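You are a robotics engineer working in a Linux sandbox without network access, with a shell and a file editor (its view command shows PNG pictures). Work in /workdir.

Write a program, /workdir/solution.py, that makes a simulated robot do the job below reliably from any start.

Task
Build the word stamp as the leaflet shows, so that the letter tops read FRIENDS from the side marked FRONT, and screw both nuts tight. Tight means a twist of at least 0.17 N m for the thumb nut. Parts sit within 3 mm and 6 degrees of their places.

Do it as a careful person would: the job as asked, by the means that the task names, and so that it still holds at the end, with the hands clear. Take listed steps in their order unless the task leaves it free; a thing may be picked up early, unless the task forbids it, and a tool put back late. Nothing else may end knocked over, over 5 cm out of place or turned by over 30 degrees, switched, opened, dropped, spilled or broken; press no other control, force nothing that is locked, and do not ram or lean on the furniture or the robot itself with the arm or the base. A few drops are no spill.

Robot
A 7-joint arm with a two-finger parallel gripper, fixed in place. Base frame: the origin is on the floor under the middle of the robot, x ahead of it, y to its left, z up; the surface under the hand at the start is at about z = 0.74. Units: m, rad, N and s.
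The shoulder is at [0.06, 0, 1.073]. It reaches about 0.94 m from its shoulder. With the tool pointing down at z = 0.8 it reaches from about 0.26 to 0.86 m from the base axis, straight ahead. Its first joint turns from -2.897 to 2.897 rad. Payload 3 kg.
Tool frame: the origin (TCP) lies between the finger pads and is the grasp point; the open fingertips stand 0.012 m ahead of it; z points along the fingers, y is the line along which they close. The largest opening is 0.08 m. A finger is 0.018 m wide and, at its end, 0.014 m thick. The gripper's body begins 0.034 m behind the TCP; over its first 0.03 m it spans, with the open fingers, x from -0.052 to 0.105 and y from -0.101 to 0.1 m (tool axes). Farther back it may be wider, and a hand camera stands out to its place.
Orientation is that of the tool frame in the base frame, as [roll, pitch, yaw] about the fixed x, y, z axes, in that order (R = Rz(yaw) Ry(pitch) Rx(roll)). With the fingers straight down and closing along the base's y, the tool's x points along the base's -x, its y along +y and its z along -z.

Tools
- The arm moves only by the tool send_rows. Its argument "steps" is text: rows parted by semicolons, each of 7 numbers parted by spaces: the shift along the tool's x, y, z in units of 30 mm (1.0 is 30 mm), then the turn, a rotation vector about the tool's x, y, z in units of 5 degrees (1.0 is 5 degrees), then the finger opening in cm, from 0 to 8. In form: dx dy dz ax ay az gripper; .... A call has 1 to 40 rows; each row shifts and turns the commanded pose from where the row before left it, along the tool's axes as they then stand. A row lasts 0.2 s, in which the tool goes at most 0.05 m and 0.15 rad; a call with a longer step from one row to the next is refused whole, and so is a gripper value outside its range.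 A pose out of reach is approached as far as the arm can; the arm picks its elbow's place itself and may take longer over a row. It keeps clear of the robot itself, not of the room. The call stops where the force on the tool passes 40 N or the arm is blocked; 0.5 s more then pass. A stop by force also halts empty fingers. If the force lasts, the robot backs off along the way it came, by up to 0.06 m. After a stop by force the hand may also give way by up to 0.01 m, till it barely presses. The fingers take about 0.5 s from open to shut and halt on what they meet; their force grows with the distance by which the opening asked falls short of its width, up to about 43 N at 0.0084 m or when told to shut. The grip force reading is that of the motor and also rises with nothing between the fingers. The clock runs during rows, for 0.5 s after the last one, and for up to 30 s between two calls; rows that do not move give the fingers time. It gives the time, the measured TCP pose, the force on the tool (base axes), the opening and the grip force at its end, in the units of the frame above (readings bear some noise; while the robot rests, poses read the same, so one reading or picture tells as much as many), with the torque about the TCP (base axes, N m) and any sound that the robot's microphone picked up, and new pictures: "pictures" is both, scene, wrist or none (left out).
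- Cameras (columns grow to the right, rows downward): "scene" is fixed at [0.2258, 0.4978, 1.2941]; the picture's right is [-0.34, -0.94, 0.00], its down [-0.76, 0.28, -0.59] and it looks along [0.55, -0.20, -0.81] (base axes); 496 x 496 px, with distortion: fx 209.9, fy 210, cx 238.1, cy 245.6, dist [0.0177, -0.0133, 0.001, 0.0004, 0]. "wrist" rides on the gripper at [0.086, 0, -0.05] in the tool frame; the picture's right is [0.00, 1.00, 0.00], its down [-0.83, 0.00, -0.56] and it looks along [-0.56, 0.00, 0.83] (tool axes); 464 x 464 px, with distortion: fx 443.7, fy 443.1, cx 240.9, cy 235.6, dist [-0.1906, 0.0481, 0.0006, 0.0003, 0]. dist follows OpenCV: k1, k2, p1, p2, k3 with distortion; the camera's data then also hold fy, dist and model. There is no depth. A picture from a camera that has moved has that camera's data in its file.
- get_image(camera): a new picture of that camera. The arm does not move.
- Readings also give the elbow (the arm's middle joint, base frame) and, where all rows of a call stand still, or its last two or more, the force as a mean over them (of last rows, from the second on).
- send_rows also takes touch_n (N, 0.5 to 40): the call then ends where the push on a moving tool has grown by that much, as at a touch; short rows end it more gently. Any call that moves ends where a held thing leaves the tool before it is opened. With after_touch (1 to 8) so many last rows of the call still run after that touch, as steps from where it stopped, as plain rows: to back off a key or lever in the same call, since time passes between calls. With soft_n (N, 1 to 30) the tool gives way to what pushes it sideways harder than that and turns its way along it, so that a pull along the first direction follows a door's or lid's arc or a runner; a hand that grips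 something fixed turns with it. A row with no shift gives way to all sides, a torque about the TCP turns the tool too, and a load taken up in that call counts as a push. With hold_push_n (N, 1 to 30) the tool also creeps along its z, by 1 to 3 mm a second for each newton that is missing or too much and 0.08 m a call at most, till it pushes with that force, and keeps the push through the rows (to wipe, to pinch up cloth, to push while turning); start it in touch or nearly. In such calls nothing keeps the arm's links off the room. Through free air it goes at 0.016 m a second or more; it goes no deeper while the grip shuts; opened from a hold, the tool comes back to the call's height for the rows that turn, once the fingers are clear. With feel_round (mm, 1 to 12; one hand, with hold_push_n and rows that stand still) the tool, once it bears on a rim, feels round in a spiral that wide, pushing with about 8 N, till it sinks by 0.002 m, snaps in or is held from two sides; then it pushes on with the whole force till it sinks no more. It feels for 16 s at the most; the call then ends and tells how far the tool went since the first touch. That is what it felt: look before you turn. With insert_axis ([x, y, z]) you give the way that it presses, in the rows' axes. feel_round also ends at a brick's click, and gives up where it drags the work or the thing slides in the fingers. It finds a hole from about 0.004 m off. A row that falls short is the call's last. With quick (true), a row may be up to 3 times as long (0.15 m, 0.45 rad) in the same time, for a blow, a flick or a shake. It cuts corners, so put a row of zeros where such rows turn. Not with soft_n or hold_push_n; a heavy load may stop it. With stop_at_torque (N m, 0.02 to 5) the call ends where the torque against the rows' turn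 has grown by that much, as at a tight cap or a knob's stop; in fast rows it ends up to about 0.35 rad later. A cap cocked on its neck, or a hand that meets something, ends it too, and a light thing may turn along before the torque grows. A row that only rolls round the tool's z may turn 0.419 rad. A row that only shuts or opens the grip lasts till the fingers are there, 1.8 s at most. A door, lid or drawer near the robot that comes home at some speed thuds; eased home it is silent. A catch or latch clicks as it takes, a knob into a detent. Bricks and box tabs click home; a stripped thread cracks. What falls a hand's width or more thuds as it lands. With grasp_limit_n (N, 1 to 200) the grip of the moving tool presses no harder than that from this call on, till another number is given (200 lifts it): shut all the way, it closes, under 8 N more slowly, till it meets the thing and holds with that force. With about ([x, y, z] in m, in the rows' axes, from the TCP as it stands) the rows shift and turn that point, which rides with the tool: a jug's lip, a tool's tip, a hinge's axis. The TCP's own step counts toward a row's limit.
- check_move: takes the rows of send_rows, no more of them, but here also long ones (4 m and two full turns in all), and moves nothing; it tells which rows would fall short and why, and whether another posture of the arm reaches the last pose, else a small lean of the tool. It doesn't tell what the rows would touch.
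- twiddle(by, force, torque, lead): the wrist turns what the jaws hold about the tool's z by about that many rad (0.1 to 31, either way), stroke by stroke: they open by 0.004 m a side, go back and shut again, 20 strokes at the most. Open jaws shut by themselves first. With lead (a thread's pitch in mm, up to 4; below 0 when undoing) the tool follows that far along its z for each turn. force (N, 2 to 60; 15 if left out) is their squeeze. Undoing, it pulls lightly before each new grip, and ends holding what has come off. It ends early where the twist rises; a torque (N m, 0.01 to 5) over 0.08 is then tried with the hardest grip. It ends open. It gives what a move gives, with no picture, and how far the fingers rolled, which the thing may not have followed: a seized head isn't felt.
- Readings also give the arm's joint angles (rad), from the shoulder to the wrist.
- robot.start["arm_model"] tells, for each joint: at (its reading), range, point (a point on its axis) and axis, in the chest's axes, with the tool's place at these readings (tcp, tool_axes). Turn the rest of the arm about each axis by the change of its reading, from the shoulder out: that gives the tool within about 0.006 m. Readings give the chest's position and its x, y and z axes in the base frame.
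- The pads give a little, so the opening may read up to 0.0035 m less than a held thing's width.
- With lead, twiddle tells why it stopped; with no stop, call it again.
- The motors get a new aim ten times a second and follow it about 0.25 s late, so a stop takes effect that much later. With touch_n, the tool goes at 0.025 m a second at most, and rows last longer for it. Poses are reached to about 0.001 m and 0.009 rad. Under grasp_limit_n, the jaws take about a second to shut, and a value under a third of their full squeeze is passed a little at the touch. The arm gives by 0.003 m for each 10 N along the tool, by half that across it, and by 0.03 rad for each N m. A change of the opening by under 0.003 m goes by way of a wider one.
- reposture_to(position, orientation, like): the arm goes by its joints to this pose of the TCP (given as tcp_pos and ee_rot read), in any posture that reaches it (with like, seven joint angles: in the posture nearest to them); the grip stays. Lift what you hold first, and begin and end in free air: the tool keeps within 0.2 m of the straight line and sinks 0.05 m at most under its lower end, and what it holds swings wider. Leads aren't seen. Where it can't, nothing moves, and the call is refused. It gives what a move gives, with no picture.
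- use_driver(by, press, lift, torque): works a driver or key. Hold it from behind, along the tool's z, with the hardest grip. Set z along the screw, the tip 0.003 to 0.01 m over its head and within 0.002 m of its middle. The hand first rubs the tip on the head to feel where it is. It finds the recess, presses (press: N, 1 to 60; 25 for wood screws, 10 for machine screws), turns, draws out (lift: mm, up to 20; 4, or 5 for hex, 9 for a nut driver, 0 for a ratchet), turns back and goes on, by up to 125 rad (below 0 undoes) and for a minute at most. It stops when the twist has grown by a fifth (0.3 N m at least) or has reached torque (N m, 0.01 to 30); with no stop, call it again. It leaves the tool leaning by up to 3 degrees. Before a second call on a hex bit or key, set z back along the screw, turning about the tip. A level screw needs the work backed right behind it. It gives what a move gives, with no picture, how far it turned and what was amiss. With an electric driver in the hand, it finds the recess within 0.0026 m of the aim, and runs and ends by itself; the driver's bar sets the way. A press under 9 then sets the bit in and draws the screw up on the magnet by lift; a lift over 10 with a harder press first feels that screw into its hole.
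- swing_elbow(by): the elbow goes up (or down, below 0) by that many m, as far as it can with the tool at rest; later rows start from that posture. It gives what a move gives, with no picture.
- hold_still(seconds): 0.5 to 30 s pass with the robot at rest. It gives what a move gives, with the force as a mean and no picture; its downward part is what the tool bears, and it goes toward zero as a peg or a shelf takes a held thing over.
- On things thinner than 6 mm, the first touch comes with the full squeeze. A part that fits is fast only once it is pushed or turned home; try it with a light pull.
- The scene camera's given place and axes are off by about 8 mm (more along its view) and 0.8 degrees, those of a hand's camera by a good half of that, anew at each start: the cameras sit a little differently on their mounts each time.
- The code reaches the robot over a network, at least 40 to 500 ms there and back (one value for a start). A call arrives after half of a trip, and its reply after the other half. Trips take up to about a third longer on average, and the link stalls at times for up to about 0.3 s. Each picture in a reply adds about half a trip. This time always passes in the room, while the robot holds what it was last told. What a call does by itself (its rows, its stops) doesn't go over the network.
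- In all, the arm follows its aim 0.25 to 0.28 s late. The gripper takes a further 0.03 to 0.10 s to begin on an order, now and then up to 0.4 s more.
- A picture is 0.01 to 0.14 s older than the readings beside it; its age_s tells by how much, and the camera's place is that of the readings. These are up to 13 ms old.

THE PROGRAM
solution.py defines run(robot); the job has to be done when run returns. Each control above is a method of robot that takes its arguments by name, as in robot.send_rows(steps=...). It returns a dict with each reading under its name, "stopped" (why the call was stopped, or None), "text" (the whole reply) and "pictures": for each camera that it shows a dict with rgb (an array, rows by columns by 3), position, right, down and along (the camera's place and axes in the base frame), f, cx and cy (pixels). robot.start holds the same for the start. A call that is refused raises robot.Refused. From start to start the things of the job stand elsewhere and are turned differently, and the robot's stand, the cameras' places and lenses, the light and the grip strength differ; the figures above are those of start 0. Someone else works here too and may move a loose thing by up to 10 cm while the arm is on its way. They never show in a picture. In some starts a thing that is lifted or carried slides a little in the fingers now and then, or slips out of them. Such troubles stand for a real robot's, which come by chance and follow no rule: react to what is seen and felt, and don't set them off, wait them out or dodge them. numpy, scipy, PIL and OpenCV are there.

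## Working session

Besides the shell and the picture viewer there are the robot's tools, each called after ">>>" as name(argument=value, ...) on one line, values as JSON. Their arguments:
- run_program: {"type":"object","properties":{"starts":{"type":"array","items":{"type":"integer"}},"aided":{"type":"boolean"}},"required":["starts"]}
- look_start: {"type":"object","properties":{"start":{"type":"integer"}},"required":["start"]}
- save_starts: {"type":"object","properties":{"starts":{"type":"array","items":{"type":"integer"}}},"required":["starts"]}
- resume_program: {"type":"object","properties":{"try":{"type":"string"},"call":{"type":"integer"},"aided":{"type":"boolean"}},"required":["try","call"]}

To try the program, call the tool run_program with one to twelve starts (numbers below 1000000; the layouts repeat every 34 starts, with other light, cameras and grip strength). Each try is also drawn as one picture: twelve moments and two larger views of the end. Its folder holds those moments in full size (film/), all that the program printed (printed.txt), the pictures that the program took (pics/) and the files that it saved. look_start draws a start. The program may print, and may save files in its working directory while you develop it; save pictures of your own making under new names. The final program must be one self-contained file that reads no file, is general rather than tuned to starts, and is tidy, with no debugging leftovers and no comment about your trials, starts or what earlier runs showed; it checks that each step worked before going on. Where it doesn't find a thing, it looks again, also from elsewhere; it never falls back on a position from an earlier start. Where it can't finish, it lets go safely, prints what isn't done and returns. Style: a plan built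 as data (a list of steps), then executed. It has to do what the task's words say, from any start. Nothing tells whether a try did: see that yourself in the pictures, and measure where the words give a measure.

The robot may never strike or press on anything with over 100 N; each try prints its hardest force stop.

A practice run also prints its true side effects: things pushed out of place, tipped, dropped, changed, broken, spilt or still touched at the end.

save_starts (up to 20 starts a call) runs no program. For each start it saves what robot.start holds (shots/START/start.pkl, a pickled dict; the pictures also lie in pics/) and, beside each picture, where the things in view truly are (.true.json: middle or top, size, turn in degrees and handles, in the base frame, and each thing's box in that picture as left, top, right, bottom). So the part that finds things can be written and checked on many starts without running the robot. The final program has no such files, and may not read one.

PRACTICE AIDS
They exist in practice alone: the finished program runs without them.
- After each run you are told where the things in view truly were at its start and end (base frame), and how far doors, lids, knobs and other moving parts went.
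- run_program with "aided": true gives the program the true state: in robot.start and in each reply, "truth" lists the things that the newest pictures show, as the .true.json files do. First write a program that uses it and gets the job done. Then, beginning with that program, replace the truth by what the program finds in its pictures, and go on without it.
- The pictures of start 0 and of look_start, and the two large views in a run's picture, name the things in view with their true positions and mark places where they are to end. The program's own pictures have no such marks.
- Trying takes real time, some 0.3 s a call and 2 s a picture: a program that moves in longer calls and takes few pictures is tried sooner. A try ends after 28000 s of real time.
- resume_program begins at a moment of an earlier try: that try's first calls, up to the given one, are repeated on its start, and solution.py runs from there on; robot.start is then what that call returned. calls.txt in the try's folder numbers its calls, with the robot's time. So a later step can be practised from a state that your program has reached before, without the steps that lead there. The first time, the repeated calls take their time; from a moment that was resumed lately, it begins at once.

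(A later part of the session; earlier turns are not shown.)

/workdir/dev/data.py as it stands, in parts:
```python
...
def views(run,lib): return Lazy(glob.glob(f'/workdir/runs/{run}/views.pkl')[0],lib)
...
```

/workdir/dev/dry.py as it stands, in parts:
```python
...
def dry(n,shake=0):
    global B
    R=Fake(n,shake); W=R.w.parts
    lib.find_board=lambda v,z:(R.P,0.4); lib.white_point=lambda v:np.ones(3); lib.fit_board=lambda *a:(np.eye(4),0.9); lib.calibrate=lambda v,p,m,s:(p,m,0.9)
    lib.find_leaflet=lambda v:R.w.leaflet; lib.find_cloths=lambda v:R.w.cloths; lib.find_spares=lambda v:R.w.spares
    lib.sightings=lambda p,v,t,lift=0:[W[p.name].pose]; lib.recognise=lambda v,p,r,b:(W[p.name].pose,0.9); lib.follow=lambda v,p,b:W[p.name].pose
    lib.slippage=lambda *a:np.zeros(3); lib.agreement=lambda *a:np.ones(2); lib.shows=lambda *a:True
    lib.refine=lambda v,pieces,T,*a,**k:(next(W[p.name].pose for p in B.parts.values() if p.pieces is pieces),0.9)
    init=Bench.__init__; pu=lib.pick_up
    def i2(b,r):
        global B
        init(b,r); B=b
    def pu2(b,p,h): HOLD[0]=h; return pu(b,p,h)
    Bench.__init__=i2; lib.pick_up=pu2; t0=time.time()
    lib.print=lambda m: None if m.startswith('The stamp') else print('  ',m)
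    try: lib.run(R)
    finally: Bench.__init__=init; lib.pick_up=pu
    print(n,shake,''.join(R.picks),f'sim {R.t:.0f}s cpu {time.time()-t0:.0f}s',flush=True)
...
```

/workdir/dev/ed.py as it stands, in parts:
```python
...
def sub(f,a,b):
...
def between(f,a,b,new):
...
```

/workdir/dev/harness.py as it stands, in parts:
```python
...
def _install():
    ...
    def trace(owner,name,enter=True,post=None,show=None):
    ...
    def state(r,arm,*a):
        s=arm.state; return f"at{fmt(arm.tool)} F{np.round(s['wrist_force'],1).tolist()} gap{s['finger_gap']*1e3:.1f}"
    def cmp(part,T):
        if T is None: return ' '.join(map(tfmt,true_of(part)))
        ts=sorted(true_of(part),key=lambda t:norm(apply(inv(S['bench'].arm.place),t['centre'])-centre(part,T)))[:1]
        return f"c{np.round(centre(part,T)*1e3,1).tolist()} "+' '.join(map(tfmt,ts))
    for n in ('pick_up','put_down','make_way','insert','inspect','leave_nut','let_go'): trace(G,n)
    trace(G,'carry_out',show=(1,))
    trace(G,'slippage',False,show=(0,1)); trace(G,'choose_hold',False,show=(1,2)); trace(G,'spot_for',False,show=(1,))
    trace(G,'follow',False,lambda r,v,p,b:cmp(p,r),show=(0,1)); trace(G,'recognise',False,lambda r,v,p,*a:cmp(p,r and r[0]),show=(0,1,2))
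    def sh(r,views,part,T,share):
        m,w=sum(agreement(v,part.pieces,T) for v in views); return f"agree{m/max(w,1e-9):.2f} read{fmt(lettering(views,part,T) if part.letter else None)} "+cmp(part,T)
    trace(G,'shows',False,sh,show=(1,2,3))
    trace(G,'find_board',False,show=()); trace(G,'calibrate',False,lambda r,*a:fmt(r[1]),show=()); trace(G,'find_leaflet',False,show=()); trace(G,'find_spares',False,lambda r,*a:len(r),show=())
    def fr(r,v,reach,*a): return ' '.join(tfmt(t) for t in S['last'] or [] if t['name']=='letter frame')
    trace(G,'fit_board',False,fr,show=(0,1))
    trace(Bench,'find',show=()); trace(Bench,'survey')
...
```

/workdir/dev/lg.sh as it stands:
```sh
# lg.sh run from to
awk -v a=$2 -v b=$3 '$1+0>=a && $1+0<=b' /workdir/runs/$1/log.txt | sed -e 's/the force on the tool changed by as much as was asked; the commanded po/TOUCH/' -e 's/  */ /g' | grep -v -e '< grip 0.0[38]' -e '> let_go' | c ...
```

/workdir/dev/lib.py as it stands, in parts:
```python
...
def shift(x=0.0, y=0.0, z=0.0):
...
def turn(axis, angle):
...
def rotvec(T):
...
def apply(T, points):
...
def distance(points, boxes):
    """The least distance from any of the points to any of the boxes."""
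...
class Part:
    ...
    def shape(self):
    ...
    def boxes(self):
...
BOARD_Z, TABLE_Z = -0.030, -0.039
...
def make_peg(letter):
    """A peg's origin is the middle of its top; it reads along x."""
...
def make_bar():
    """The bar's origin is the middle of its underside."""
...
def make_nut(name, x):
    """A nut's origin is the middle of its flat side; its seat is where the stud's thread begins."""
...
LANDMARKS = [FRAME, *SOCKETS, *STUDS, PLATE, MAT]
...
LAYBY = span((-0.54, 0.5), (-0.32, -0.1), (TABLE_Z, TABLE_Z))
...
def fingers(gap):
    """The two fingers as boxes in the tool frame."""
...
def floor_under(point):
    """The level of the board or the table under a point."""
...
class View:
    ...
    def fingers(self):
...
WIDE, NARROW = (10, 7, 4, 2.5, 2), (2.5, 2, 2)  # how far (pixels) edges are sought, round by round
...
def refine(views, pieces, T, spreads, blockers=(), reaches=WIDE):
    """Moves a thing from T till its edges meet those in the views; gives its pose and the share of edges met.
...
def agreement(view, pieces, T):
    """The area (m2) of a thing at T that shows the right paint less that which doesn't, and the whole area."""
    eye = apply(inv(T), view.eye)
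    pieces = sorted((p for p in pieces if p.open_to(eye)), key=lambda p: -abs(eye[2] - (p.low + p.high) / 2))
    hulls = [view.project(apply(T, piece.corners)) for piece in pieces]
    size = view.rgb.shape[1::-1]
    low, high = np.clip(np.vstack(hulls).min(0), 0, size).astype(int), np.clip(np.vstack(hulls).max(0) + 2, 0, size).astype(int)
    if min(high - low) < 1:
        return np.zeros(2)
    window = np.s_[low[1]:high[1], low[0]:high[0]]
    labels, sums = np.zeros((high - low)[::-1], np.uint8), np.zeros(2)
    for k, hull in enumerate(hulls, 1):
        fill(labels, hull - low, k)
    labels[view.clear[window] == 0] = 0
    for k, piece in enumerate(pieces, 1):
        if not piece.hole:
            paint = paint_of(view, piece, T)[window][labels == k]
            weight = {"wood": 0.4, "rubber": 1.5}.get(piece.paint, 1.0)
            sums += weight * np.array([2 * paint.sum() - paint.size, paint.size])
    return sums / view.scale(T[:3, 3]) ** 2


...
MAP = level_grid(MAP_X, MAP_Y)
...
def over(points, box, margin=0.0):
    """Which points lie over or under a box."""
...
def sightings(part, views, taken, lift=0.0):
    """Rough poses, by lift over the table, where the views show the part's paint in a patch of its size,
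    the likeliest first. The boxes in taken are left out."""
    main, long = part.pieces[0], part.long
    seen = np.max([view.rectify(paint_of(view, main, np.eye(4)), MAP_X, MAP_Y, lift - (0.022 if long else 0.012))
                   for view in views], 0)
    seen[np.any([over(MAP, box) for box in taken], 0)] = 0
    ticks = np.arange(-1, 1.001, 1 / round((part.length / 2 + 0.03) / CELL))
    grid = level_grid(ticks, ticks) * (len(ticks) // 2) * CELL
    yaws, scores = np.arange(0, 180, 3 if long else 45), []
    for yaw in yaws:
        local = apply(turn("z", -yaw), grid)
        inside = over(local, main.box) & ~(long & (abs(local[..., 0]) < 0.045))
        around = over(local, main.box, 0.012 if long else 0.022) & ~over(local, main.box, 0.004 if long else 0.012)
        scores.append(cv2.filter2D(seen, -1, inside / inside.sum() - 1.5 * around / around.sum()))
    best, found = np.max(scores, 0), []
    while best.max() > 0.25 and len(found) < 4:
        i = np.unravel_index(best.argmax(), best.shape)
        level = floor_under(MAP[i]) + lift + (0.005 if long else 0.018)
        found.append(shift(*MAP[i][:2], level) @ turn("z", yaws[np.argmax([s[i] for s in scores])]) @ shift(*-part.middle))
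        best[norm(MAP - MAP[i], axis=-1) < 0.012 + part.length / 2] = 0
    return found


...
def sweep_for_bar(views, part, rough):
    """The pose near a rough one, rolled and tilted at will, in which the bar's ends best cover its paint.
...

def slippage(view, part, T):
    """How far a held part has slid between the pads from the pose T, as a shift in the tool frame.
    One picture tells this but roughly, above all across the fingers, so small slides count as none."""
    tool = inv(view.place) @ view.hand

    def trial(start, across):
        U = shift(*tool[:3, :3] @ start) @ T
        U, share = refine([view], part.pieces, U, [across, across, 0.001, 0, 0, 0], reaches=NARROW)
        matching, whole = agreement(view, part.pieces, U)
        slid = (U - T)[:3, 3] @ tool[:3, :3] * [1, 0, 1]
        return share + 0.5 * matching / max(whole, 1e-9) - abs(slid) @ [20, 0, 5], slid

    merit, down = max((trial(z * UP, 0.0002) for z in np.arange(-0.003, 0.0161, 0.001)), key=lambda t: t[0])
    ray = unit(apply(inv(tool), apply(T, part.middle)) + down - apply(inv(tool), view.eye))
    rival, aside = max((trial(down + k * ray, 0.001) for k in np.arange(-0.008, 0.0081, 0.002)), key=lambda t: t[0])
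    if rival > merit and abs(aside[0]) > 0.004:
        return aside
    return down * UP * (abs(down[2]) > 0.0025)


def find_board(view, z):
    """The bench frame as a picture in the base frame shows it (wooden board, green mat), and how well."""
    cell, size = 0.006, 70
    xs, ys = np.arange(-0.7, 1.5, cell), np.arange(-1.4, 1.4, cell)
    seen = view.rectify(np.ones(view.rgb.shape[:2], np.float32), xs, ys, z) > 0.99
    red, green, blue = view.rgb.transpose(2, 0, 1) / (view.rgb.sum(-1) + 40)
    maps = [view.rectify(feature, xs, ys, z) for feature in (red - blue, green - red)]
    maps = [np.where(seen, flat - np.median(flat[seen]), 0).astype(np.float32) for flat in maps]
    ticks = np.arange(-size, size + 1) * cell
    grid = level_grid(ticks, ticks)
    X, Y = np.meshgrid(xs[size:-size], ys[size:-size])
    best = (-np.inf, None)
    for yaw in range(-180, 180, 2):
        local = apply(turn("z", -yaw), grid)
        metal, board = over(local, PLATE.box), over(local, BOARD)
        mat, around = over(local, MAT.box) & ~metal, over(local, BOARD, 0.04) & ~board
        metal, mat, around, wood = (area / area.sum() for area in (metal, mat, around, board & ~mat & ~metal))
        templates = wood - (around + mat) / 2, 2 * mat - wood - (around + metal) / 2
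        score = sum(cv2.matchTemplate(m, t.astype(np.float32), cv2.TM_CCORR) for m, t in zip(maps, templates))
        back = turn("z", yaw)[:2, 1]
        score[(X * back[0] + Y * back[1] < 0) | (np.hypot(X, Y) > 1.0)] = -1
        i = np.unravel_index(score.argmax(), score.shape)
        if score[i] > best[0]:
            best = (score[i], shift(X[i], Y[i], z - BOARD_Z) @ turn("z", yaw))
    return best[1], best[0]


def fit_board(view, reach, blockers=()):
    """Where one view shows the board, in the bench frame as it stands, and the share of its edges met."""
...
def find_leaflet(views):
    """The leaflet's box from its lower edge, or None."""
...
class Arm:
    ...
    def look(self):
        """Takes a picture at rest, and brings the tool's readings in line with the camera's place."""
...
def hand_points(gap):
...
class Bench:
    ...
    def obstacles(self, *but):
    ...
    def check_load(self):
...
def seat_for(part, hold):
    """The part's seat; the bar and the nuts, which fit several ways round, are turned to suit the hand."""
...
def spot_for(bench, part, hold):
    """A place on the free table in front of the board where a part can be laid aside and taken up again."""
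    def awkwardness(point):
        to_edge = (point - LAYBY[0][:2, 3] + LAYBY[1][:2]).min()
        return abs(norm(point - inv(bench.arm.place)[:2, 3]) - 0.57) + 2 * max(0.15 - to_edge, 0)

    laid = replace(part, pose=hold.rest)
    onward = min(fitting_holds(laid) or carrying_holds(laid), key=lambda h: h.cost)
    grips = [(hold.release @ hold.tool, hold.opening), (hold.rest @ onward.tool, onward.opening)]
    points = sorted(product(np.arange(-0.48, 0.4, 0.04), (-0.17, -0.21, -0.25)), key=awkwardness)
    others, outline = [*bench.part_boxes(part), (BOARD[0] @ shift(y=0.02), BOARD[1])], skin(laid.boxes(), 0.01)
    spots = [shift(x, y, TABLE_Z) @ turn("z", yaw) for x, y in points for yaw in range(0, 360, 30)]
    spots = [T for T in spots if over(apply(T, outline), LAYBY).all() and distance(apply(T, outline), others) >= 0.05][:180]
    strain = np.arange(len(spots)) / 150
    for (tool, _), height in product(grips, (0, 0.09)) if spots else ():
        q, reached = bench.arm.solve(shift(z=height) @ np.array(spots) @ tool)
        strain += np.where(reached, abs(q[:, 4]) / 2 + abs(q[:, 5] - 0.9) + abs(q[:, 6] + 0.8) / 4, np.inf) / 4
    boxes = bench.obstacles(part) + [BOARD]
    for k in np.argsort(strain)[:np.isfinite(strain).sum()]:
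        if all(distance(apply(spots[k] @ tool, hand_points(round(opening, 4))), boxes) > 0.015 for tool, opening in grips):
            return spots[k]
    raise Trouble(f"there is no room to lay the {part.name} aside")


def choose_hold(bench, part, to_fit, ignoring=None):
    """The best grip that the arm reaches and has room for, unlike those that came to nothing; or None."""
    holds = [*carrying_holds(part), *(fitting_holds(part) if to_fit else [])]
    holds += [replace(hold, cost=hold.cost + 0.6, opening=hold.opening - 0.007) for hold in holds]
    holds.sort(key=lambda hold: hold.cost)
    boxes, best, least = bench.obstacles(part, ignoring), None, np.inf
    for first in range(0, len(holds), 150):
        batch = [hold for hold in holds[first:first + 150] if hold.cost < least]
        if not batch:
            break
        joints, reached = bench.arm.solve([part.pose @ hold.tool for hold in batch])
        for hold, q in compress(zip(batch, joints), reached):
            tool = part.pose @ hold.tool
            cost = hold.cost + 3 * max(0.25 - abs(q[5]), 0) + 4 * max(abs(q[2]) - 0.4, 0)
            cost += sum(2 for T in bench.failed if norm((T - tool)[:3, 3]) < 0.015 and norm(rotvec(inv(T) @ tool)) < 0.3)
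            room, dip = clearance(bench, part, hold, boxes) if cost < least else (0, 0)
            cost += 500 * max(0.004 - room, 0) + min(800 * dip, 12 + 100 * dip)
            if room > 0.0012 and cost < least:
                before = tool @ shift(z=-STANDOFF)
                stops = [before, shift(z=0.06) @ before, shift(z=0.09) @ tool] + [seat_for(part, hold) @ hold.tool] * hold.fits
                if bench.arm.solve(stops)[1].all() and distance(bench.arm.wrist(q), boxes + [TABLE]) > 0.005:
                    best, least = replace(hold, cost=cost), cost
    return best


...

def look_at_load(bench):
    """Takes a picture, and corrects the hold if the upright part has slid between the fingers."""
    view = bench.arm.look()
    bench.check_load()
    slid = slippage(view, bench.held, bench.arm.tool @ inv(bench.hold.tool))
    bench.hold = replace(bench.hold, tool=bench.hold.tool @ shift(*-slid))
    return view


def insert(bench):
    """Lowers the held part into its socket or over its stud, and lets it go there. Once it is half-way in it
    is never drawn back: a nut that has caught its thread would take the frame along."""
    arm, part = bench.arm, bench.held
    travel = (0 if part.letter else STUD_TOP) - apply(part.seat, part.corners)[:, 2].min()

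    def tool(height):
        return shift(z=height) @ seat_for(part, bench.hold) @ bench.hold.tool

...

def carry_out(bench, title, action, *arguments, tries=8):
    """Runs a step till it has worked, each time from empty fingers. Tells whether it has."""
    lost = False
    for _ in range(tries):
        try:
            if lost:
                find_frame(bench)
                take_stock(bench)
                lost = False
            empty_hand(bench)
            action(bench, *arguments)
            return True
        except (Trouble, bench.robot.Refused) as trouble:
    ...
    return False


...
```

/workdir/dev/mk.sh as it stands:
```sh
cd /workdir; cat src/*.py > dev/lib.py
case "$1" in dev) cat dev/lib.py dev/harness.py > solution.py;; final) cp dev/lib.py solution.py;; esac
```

```bash
cd /workdir; grep -h "MOVED \(black\|grey\|pink\)" runs/019_start307/log.txt | head; for r in runs/019_*; do grep -B3 "< slippage" $r/log.txt | grep "look v\|slippage" | awk -v r=$r '/look v/{l=$0} /slippage/{ if($0 !~ /= \[-?0\.0, -?0\.0, -?0\.0\]/) print r, l, $0}' ; done | sed -e 's/  */ /g' | cut -c10-230; grep -c "< slippage" runs/019_*/log.txt
```

```text
  589.5    MOVED black letter peg T<-272.4 89.0 -11.9 y0 t0> T<-272.4 93.3 -10.9 y0 t23>
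  589.5    MOVED grey letter peg T<-273.0 19.0 -11.9 y0 t0> T<-273.0 14.8 -10.9 y0 t23>
start307 538.6 look v75 held c[-19.9, 0.4, 14.1] T<-19.0 -0.9 12.1 y0 t1> [-19.8 0.4 32.5 h0.3 t0.1] 538.6 < slippage v75 peg I = [-0.0, -0.0, 0.0025] 
start307 854.9 look v105 held c[39.3, 0.7, 89.9] T<40.6 -0.6 91.1 y-1 t0> [39.3 0.6 108.3 h-0.2 t0.2] 854.9 < slippage v105 peg D = [0.0047, -0.0, -0.004] 
start308 703.0 look v74 held c[58.4, -0.5, 26.8] T<57.3 0.6 27.4 y-0 t1> [58.3 -0.4 45.2 h0.3 t0.4] 703.0 < slippage v74 peg S = [0.0042, 0.0, -0.0033] 
start323 417.0 look v60 held c[-19.9, -0.2, 90.6] T<-20.2 0.9 86.3 y0 t1> [-19.9 -0.1 109.0 h0.2 t0.1] 417.0 < slippage v60 peg I = [-0.0, 0.0, 0.0051] 
start336 291.0 look v54 held c[-58.3, -0.0, 90.4] T<-58.6 -0.1 75.4 y0 t3> [-58.3 0.0 108.8 h0.3 t0.2] 291.0 < slippage v54 peg F = [-0.0, 0.0, 0.0162] 
runs/019_start307/log.txt:25
runs/019_start308/log.txt:23
runs/019_start309/log.txt:20
runs/019_start310/log.txt:23
runs/019_start312/log.txt:21
runs/019_start317/log.txt:22
runs/019_start318/log.txt:21
runs/019_start321/log.txt:22
runs/019_start323/log.txt:23
runs/019_start333/log.txt:24
runs/019_start334/log.txt:22
runs/019_start336/log.txt:23
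```

```bash
cd /workdir; for r in runs/019_*; do echo "== $r"; grep -h "MOVED \(black\|grey\|pink\|word\|letter fr\)" $r/log.txt | sed -e 's/  */ /g' | cut -c1-150 | head -8;  grep -h "STOP" $r/log.txt | grep -v "changed by as much\|it sank\|torque\|left the tool" | sed -e 's/  */ /g' | cut -c1-200 | head; done
```

```text
== runs/019_start307
 589.5 MOVED black letter peg T<-272.4 89.0 -11.9 y0 t0> T<-272.4 93.3 -10.9 y0 t23>
 589.5 MOVED grey letter peg T<-273.0 19.0 -11.9 y0 t0> T<-273.0 14.8 -10.9 y0 t23>
== runs/019_start308
== runs/019_start309
== runs/019_start310
== runs/019_start312
== runs/019_start317
== runs/019_start318
== runs/019_start321
== runs/019_start323
== runs/019_start333
== runs/019_start334
== runs/019_start336
```

```bash
cd /workdir; awk '$1+0>=548 && $1+0<=680' runs/019_start307/log.txt | grep -v "shows\|fit_board" | sed -e 's/  */ /g' -e 's/the force on the tool changed by as much as was asked; the commanded po/TOUCH/' | cut -c1-220; ls runs/019_start307 runs/019_start307/pics | head -30; cat dev/show.py
```

```text
 548.7 < grip 0.0338 = None at[-16.1 -1.0 16.0 h0.8 t179.3] F[0.0, 0.3, -0.3] gap33.5 
 550.3 > inspect peg I 
 552.7 < grip 0.0800 = None at[-15.6 -0.5 84.7 h0.8 t179.3] F[0.9, 0.1, 0.1] gap79.7 
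 556.5 MOVED yellow letter peg T<-19.0 -0.9 12.1 y0 t1> T<-19.7 -1.6 -0.9 y0 t0>
 556.5 < inspect = -0.0010 
 556.5 < carry_out = True 
 556.5 > carry_out set peg E in its socket 
 556.5 < choose_hold peg E True = Hold(c0.0 w24 o38 fits1 rest0 [3.0 0.0 -4.0 h-0.0 t180.0]) 
 556.5 > pick_up peg E Hold(c0.0 w24 o38 fits1 rest0 [3.0 0.0 -4.0 h-0.0 t180.0]) 
 558.4 < grip 0.0378 = None at[-15.2 -25.7 124.7 h-90.1 t179.8] F[0.4, 0.3, -0.1] gap37.6 
 563.4 < follow v77 peg E = [-446.3 28.7 -2.5 h22.1 t0.0] c[-446.3, 28.7, -20.9] T<-445.6 27.4 -20.9 y22 t0> 
 571.4 < settle [-443.5 29.8 -6.5 h22.1 t180.0] = None at[-443.8 31.0 -6.1 h22.1 t179.9] F[1.1, 1.1, -0.2] gap37.6 
 572.8 < grip 0 = None at[-443.9 30.7 -6.4 h22.1 t179.8] F[-0.2, -1.1, 0.1] gap23.4 
 574.3 < nudge (0 0 0.0200) 0.0050 = None at[-444.1 29.6 14.6 h22.1 t179.8] F[-0.2, 0.2, 0.1] gap23.4 
 575.9 > insert 
 578.3 STOP swing the held thing left the tool; the commanded pose is now the measured one at[1.6 0.9 104.8 h-0.2 t179.6] F[-0.2, 0.8, -0.1] gap0.0
 578.3 ! insert Trouble('the peg E slipped out of the fingers')
 578.3 PRINT set peg E in its socket: the peg E slipped out of the fingers
 578.3 > find 
 578.3 > survey 
 579.9 < grip 0.0800 = None at[1.7 0.9 104.8 h-0.1 t179.7] F[1.1, 0.3, 0.3] gap79.9 
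 584.3 MOVED green letter peg T<-445.6 27.4 -20.9 y22 t0> T<-275.9 62.9 -10.9 y-3 t34>
 589.5 MOVED black letter peg T<-272.4 89.0 -11.9 y0 t0> T<-272.4 93.3 -10.9 y0 t23>
 589.5 MOVED grey letter peg T<-273.0 19.0 -11.9 y0 t0> T<-273.0 14.8 -10.9 y0 t23>
 598.6 < survey = (v78 v79 v80 v81) 
 606.8 < recognise (v84 v85) peg E [-273.0 75.0 -3.1 h0.0 t0.0] = None T<-275.9 62.9 -10.9 y-3 t34> 
 612.4 < recognise (v84 v86) peg E [-273.0 75.0 -3.1 h0.0 t0.0] = None T<-275.9 62.9 -10.9 y-3 t34> 
 612.4 < recognise (v85 v86) peg E [-273.0 75.0 -3.1 h0.0 t0.0] = ([-274.9 75.8 6.9 h-4.3 t0.0] 0.5603) c[-274.9, 75.8, -11.5] T<-275.9 62.9 -10.9 y-3 t34> 
 612.4 < recognise (v84 v85 v86) peg E [-273.0 75.0 -3.1 h0.0 t0.0] = None T<-275.9 62.9 -10.9 y-3 t34> 
 620.1 < recognise (v84 v87) peg E [-273.0 75.0 -3.1 h0.0 t0.0] = None T<-275.9 62.9 -10.9 y-3 t34> 
 620.1 < recognise (v85 v87) peg E [-273.0 75.0 -3.1 h0.0 t0.0] = None T<-275.9 62.9 -10.9 y-3 t34> 
 620.1 < recognise (v86 v87) peg E [-273.0 75.0 -3.1 h0.0 t0.0] = None T<-275.9 62.9 -10.9 y-3 t34> 
 620.1 < recognise (v84 v85 v86 v87) peg E [-273.0 75.0 -3.1 h0.0 t0.0] = None T<-275.9 62.9 -10.9 y-3 t34> 
 636.6 < recognise (v88 v89) peg N [-162.0 54.0 -3.1 h90.0 t0.0] = ([-175.2 58.8 6.6 h28.5 t0.0] 0.9622) c[-175.2, 58.8, -11.8] T<-174.8 58.0 -11.9 y28 t0> 
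 636.6 < choose_hold peg E True = Hold(c5.5 w17 o31 fits0 rest0 [-0.0 -3.7 -5.5 h90.0 t175.0]) 
 636.6 > pick_up peg E Hold(c5.5 w17 o31 fits0 rest0 [-0.0 -3.7 -5.5 h90.0 t175.0]) 
 639.4 < grip 0.0314 = None at[-156.4 52.8 106.2 h-20.0 t169.9] F[0.4, 0.0, -0.5] gap31.6 
 644.7 < follow v90 peg E = [-274.9 75.8 6.9 h-4.3 t0.0] c[-274.9, 75.8, -11.5] T<-275.9 62.9 -10.9 y-3 t34> 
 652.5 < settle [-275.2 72.1 1.5 h85.7 t175.0] = None at[-276.1 71.3 1.1 h85.8 t175.0] F[-0.9, -0.3, 0.2] gap31.6 
 653.9 < grip 0 = None at[-276.1 71.3 1.1 h85.8 t175.0] F[0.4, -0.1, -1.0] gap17.2 
 655.5 < nudge (0 0 0.0200) 0.0050 = None at[-276.4 71.8 21.5 h85.8 t175.0] F[0.5, 0.1, 0.6] gap17.2 
 656.9 > put_down 
 656.9 < spot_for peg E = [200.0 -170.0 -39.0 h180.0 t0.0] 
 670.0 < settle [195.5 -170.0 6.9 h-0.0 t175.0] = None at[195.5 -170.7 7.1 h-0.1 t175.2] F[-0.3, -0.1, -0.3] gap17.2 
 672.9 STOP send stopped in row 11: TOUCH at[195.0 -170.0 -7.7 h-0.1 t175.2] F[-0.1, 0.3, -0.4] gap17.2
 672.9 < nudge (0 0 -0.0165) 0.0015 touch_n=2 = stopped in row 11: TOUCH at[195.0 -170.0 -7.7 h-0.1 t175.2] F[-0.1, 0.3, -0.4] gap17.2 
 672.9 > let_go 0.0314 
 674.3 < grip 0.0314 = None at[195.0 -170.0 -7.7 h-0.1 t175.2] F[0.5, 0.5, -0.4] gap31.0 
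 678.4 < grip 0.0800 = None at[198.2 -170.8 56.9 h0.1 t174.9] F[0.2, -0.8, -0.4] gap79.7 
runs/019_start307:
calls.txt
film
film.png
log.txt
pics
printed.txt
solution.py
views.pkl

runs/019_start307/pics:
000_scene.json
000_scene.png
000_wrist.json
000_wrist.png
001_wrist.json
001_wrist.png
002_scene.json
002_scene.png
006_wrist.json
006_wrist.png
007_wrist.json
007_wrist.png
009_wrist.json
009_wrist.png
012_wrist.json
012_wrist.png
015_wrist.json
015_wrist.png
017_wrist.json
import sys; sys.path.insert(0,'/workdir/dev')
import lib,data
ims=[]
for a in sys.argv[2:]:
    run,ns=a.split(':'); V=data.views(run,lib); ims+=[data.bgr(V[int(n)]) for n in ns.split(',')]
data.sheet(ims,int(sys.argv[1]))
```

```bash
cd /workdir/dev; cat data.py | tail -30; OMP_NUM_THREADS=1 timeout 200 python3 show.py 2 019_start307:84,85,86,87; ls -la *.png
```

```text
def draw(lib,v,pieces,T,half=0.035,size=230,text='',centre=None):
    c=v.project(lib.apply(T,pieces[0].box[0][:3,3]) if centre is None else centre); r=half*v.scale(T[:3,3]); k=size/2/r
    M=np.array([[k,0,size/2-k*c[0]],[0,k,size/2-k*c[1]]])
    im=cv2.warpAffine(np.clip(v.rgb[...,::-1],0,255).astype(np.uint8),M,(size,size),flags=cv2.INTER_CUBIC)
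    for piece,pts,px,ac,rim in lib.visible_edges(v,pieces,T,[]):
        for p in px: cv2.circle(im,tuple((M@[*p,1]).round().astype(int).tolist()),1,(255,255,0),-1)
    cv2.putText(im,text,(2,12),0,0.4,(0,255,255),1)
    return im
def sheet(ims,cols,out='/workdir/dev/a.png'):
    ims=list(ims)
    while len(ims)%cols: ims.append(ims[0]*0)
    cv2.imwrite(out,np.vstack([np.hstack(ims[i:i+cols]) for i in range(0,len(ims),cols)]))
class Lazy:
    def __init__(s,path,lib):
        s.path,s.lib,s.at,s.recs=path,lib,{},{}
        with open(path,'rb') as f:
            while True:
                p=f.tell()
                try: r=pickle.load(f)
                except EOFError: break
                n=r.pop('picture')['n']; s.at[n]=p; s.recs[n]=r
    def __getitem__(s,n):
        with open(s.path,'rb') as f: f.seek(s.at[n]); r=pickle.load(f)
        v=s.lib.View(r['picture'],r['place'],r['mount'],r['white'],r['hand'],r['gap']); v.rec=r; return v
    def items(s): return ((n,s[n]) for n in s.at)
def views(run,lib): return Lazy(glob.glob(f'/workdir/runs/{run}/views.pkl')[0],lib)
def bgr(v,text=None,size=None):
    im=np.ascontiguousarray(v.picture['rgb'][...,::-1]).astype(np.uint8)
    cv2.putText(im,str(v.picture.get('n')) if text is None else text,(4,18),0,0.6,(0,255,255),2)
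    return im if size is None else cv2.resize(im,(size,size),interpolation=cv2.INTER_AREA)
-rw-r--r-- 1 agent agent 1044097 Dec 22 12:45 a.png
-rw-r--r-- 1 agent agent 3241709 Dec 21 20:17 b.png
```

View /workdir/dev/a.png

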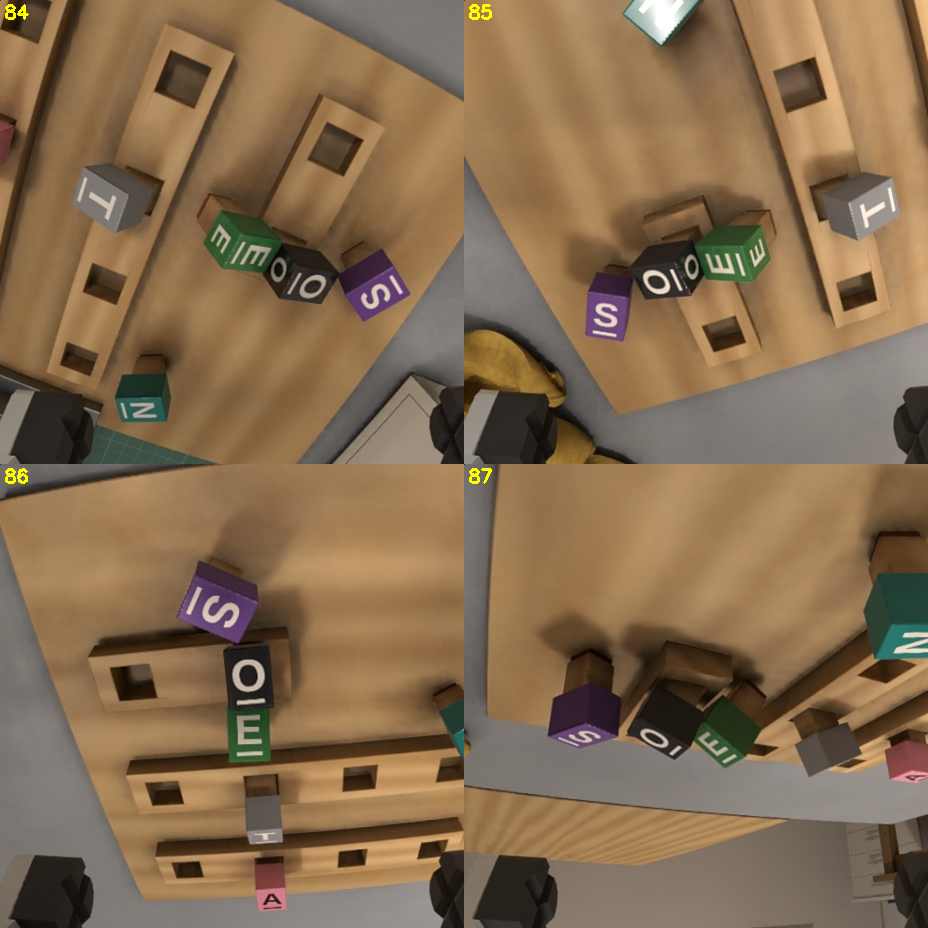

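```bash
cd /workdir/dev; cp -r ../src src_019; cat > e_tmp.py <<'EOF'
from ed import *
between('d_find.py','def slippage(','def find_board(','''def sag(view, part, T):
    """How far a held part has slid down between the fingers from the pose T."""
    def trial(drop):
        U, share = refine([view], part.pieces, shift(z=-drop) @ T, [0.0002, 0.0002, 0.001, 0, 0, 0], reaches=NARROW)
        matching, whole = agreement(view, part.pieces, U)
        return share + 0.5 * matching / max(whole, 1e-9) - 5 * abs(drop), (T - U)[2, 3]

    return max(map(trial, np.arange(-0.003, 0.0161, 0.001)))[1]


''')
between('h_steps.py','def look_at_load','def insert(','''def look_at_load(bench):
    """Takes a picture, and corrects the hold if the upright part has slid down between the fingers."""
    view = bench.arm.look()
    bench.check_load()
    drop = sag(view, bench.held, bench.arm.tool @ inv(bench.hold.tool))
    if abs(drop) > 0.0025:
        bench.hold = replace(bench.hold, tool=shift(z=drop) @ bench.hold.tool)
    return view


''')
sub('g_hold.py',"            cost += sum(2 for T in bench.failed if norm((T - tool)[:3, 3]) < 0.015 and norm(rotvec(inv(T) @ tool)) < 0.3)\n",
"            cost += 3 * sum(same_grip(tool, other) for other in bench.failed)\n")
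sub('g_hold.py',"def choose_hold(bench, part, to_fit, ignoring=None):",'''def same_grip(a, b):
    """Whether two tool poses put the fingers in much the same places, either way round."""
    return norm((a - b)[:3, 3]) < 0.015 and min(abs(a[:3, 1] @ b[:3, 1]), a[:3, 2] @ b[:3, 2]) > 0.955


def choose_hold(bench, part, to_fit):''')
sub('g_hold.py',"bench.obstacles(part, ignoring)","bench.obstacles(part)")
sub('h_steps.py',"tries=8):","tries=12):")
sub('dev/harness.py',"trace(G,'slippage',False,show=(0,1))","trace(G,'sag',False,show=(0,1))")
sub('dev/dry.py',"lib.slippage=lambda *a:np.zeros(3);","lib.sag=lambda *a:0;")
EOF
grep -n "ignoring" ../src/*.py; python3 e_tmp.py && sh mk.sh dev && OMP_NUM_THREADS=1 timeout 400 python3 dry.py 7:1 12:0 2>&1 | grep -v "touch at \[-*0.092"; python3 -m pyflakes lib.py 2>&1 | head; awk 'length>120' lib.py | wc -l;  awk 'length>125' lib.py
python3 - <<'EOF'
import ast,re
s=open('/workdir/dev/lib.py').read(); t=ast.parse(s)
names=set()
for n in ast.walk(t):
    if isinstance(n,(ast.FunctionDef,ast.ClassDef)): names.add(n.name)
for n in t.body:
    if isinstance(n,ast.Assign):
        for x in ast.walk(n.targets[0]):
            if isinstance(x,ast.Name): names.add(x.id)
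    if isinstance(n,(ast.Import,ast.ImportFrom)):
        for a in n.names: names.add(a.asname or a.name)
for n in sorted(names):
    if len(re.findall(r'\b'+n+r'\b',s))<2: print('unused',n)
EOF
```

```text
../src/g_hold.py:127:def choose_hold(bench, part, to_fit, ignoring=None):
../src/g_hold.py:132:    boxes, best, least = bench.obstacles(part, ignoring), None, np.inf
7 1 FFRIIEEENDShlr sim 1193s cpu 16s
12 0 FRRRIENDDShlr sim 1145s cpu 14s
python3.13: No module named pyflakes
12
    low, high = np.clip(np.vstack(hulls).min(0), 0, size).astype(int), np.clip(np.vstack(hulls).max(0) + 2, 0, size).astype(int)
        T = max((refine([view], LANDMARKS, T, [0.01, 0.01, 0.01, 0, 0, 0.03], blockers) for T in spins), key=lambda r: r[1])[0]
    return shift(x, y, TABLE_Z) @ turn("z", yaw) @ turn("x", 54) @ shift(0, 0.165, -0.03), np.array([half_width, 0.17, 0.033])
    paper = cv2.morphologyEx(np.uint8(paper & (MAP[..., 1] > 0.17) & (abs(MAP[..., 0]) < 0.3)), cv2.MORPH_CLOSE, np.ones((3, 3), np.uint8))
                stops = [before, shift(z=0.06) @ before, shift(z=0.09) @ tool] + [seat_for(part, hold) @ hold.tool] * hold.fits
```

```bash
cd /workdir/dev; awk 'length>120 {print FILENAME": "$0}' ../src/*.py
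```

```text
../src/b_kit.py:     sites += [replace(site, frame=site.frame @ turn("z", a), cost=3, skew=0.006) for site in sites[:4] for a in (-18, 18)]
../src/c_view.py:     low, high = np.clip(np.vstack(hulls).min(0), 0, size).astype(int), np.clip(np.vstack(hulls).max(0) + 2, 0, size).astype(int)
../src/d_find.py:         found.append(shift(*MAP[i][:2], level) @ turn("z", yaws[np.argmax([s[i] for s in scores])]) @ shift(*-part.middle))
../src/d_find.py:     guesses = np.array([[*apply(rough, part.middle), *Rotation.from_matrix(rough[:3, :3]).as_euler("xyz", degrees=True)]])
../src/d_find.py:         T = max((refine([view], LANDMARKS, T, [0.01, 0.01, 0.01, 0, 0, 0.03], blockers) for T in spins), key=lambda r: r[1])[0]
../src/d_find.py:     return shift(x, y, TABLE_Z) @ turn("z", yaw) @ turn("x", 54) @ shift(0, 0.165, -0.03), np.array([half_width, 0.17, 0.033])
../src/d_find.py:     paper = cv2.morphologyEx(np.uint8(paper & (MAP[..., 1] > 0.17) & (abs(MAP[..., 0]) < 0.3)), cv2.MORPH_CLOSE, np.ones((3, 3), np.uint8))
../src/f_bench.py:         return [box for part in self.parts.values() if part.pose is not None and part not in but for box in part.boxes()]
../src/g_hold.py:     spots = [T for T in spots if over(apply(T, outline), LAYBY).all() and distance(apply(T, outline), others) >= 0.05][:180]
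../src/g_hold.py:         if all(distance(apply(spots[k] @ tool, hand_points(round(opening, 4))), boxes) > 0.015 for tool, opening in grips):
../src/g_hold.py:                 stops = [before, shift(z=0.06) @ before, shift(z=0.09) @ tool] + [seat_for(part, hold) @ hold.tool] * hold.fits
../src/h_steps.py:     loose = [other for other in bench.parts.values() if other is not part and other.pose is not None and not other.fitted]
```

```bash
cd /workdir/dev; cat > e_tmp.py <<'EOF'
from ed import *
sub('b_kit.py','''    sites += [replace(site, frame=site.frame @ turn("z", a), cost=3, skew=0.006) for site in sites[:4] for a in (-18, 18)]
''','''    sites += [replace(site, frame=site.frame @ turn("z", a), cost=3, skew=0.006)
              for site in sites[:4] for a in (-18, 18)]
''')
sub('c_view.py','''    size = view.rgb.shape[1::-1]
    low, high = np.clip(np.vstack(hulls).min(0), 0, size).astype(int), np.clip(np.vstack(hulls).max(0) + 2, 0, size).astype(int)
''','''    pixels = np.vstack(hulls)
    low, high = np.clip([pixels.min(0), pixels.max(0) + 2], 0, view.rgb.shape[1::-1]).astype(int)
''')
sub('d_find.py','''        level = floor_under(MAP[i]) + lift + (0.005 if long else 0.018)
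        found.append(shift(*MAP[i][:2], level) @ turn("z", yaws[np.argmax([s[i] for s in scores])]) @ shift(*-part.middle))
''','''        level, yaw = floor_under(MAP[i]) + lift + (0.005 if long else 0.018), yaws[np.argmax([s[i] for s in scores])]
        found.append(shift(*MAP[i][:2], level) @ turn("z", yaw) @ shift(*-part.middle))
''')
sub('d_find.py','''    guesses = np.array([[*apply(rough, part.middle), *Rotation.from_matrix(rough[:3, :3]).as_euler("xyz", degrees=True)]])
''','''    angles = Rotation.from_matrix(rough[:3, :3]).as_euler("xyz", degrees=True)
    guesses = np.array([[*apply(rough, part.middle), *angles]])
''')
sub('d_find.py','''        T = max((refine([view], LANDMARKS, T, [0.01, 0.01, 0.01, 0, 0, 0.03], blockers) for T in spins), key=lambda r: r[1])[0]
''','''        fits = [refine([view], LANDMARKS, T, [0.01, 0.01, 0.01, 0, 0, 0.03], blockers) for T in spins]
        T, _ = max(fits, key=lambda r: r[1])
''')
sub('d_find.py','''    return shift(x, y, TABLE_Z) @ turn("z", yaw) @ turn("x", 54) @ shift(0, 0.165, -0.03), np.array([half_width, 0.17, 0.033])
''','''    lower_edge = shift(x, y, TABLE_Z) @ turn("z", yaw) @ turn("x", 54)
    return lower_edge @ shift(0, 0.165, -0.03), np.array([half_width, 0.17, 0.033])
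''')
sub('d_find.py','''    paper = cv2.morphologyEx(np.uint8(paper & (MAP[..., 1] > 0.17) & (abs(MAP[..., 0]) < 0.3)), cv2.MORPH_CLOSE, np.ones((3, 3), np.uint8))
''','''    paper &= (MAP[..., 1] > 0.17) & (abs(MAP[..., 0]) < 0.3)
    paper = cv2.morphologyEx(np.uint8(paper), cv2.MORPH_CLOSE, np.ones((3, 3), np.uint8))
''')
sub('f_bench.py','''        return [box for part in self.parts.values() if part.pose is not None and part not in but for box in part.boxes()]
''','''        known = [part for part in self.parts.values() if part.pose is not None and part not in but]
        return [box for part in known for box in part.boxes()]
''')
sub('g_hold.py','''    spots = [T for T in spots if over(apply(T, outline), LAYBY).all() and distance(apply(T, outline), others) >= 0.05][:180]
''','''    spots = [T for T in spots if over(apply(T, outline), LAYBY).all()]
    spots = [T for T in spots if distance(apply(T, outline), others) >= 0.05][:180]
''')
sub('g_hold.py','''        if all(distance(apply(spots[k] @ tool, hand_points(round(opening, 4))), boxes) > 0.015 for tool, opening in grips):
''','''        hands = [apply(spots[k] @ tool, hand_points(round(opening, 4))) for tool, opening in grips]
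        if all(distance(hand, boxes) > 0.015 for hand in hands):
''')
sub('g_hold.py','''                stops = [before, shift(z=0.06) @ before, shift(z=0.09) @ tool] + [seat_for(part, hold) @ hold.tool] * hold.fits
''','''                stops = [before, shift(z=0.06) @ before, shift(z=0.09) @ tool]
                stops += [seat_for(part, hold) @ hold.tool] * hold.fits
''')
sub('h_steps.py','''    loose = [other for other in bench.parts.values() if other is not part and other.pose is not None and not other.fitted]
''','''    loose = [p for p in bench.parts.values() if p is not part and p.pose is not None and not p.fitted]
''')
EOF
python3 e_tmp.py && sh mk.sh final && awk 'length>120' lib.py | wc -l; OMP_NUM_THREADS=1 timeout 400 python3 dry.py 7:1 12:0 2>&1 | grep -v "touch at \[-*0.092"
cat > t_same.py <<'EOF'
# the tidied vision code gives the same results as the run-019 code
import sys,importlib.util,numpy as np,data,glob
def load(name,text):
    open(f'/tmp/{name}.py','w').write(text); sp=importlib.util.spec_from_file_location(name,f'/tmp/{name}.py'); m=importlib.util.module_from_spec(sp); sys.modules[name]=m; sp.loader.exec_module(m); return m
old=load('oldlib',''.join(open(f).read() for f in sorted(glob.glob('src_019/*.py')))); new=load('newlib',open('lib.py').read())
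res=[]
for L in (old,new):
    V=data.views('019_start308',L); views=[V[n] for n in range(9,15)]; out=[]
    out+= [L.find_leaflet(views)[0]]
    for p in (L.make_bar(),L.make_peg('E'),L.make_nut('n',0)):
        s=L.sightings(p,views,[L.CLAMP]); out+=s; out+=[L.agreement(v,p.pieces,s[0]) for v in views]
    b=L.make_bar(); out+=[L.sweep_for_bar(views[:2],b,L.sightings(b,views,[L.CLAMP])[0])]
    out+=[L.fit_board(V[3],0.04)[0]]
    res.append(np.concatenate([np.ravel(o) for o in out]))
print(len(res[0]),abs(res[0]-res[1]).max())
EOF
OMP_NUM_THREADS=1 timeout 300 python3 t_same.py; cmp ../solution.py lib.py && tail -30 ../solution.py; grep -n "open(\|pickle\|truth" ../solution.py
```

```text
0
7 1 FFRIIEEENDShlr sim 1193s cpu 15s
12 0 FRRRIENDDShlr sim 1145s cpu 13s
228 0.0


def carry_out(bench, title, action, *arguments, tries=12):
    """Runs a step till it has worked, each time from empty fingers. Tells whether it has."""
    lost = False
    for _ in range(tries):
        try:
            if lost:
                find_frame(bench)
                take_stock(bench)
                lost = False
            empty_hand(bench)
            action(bench, *arguments)
            return True
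        except (Trouble, bench.robot.Refused) as trouble:
            print(f"{title}: {trouble}")
            lost = lost or isinstance(trouble, BoardMoved)
            if isinstance(trouble, Missing):
                break
    return False


def run(robot):
    bench = Bench(robot)
    for number, step in enumerate(PLAN):
        if not carry_out(bench, *step):
            carry_out(bench, *PLAN[-1], tries=2)
            print("Not done: " + "; ".join(title for title, *_ in PLAN[number:-1] or PLAN[-1:]))
            return
    print("The stamp reads FRIENDS and both nuts are tight.")
```

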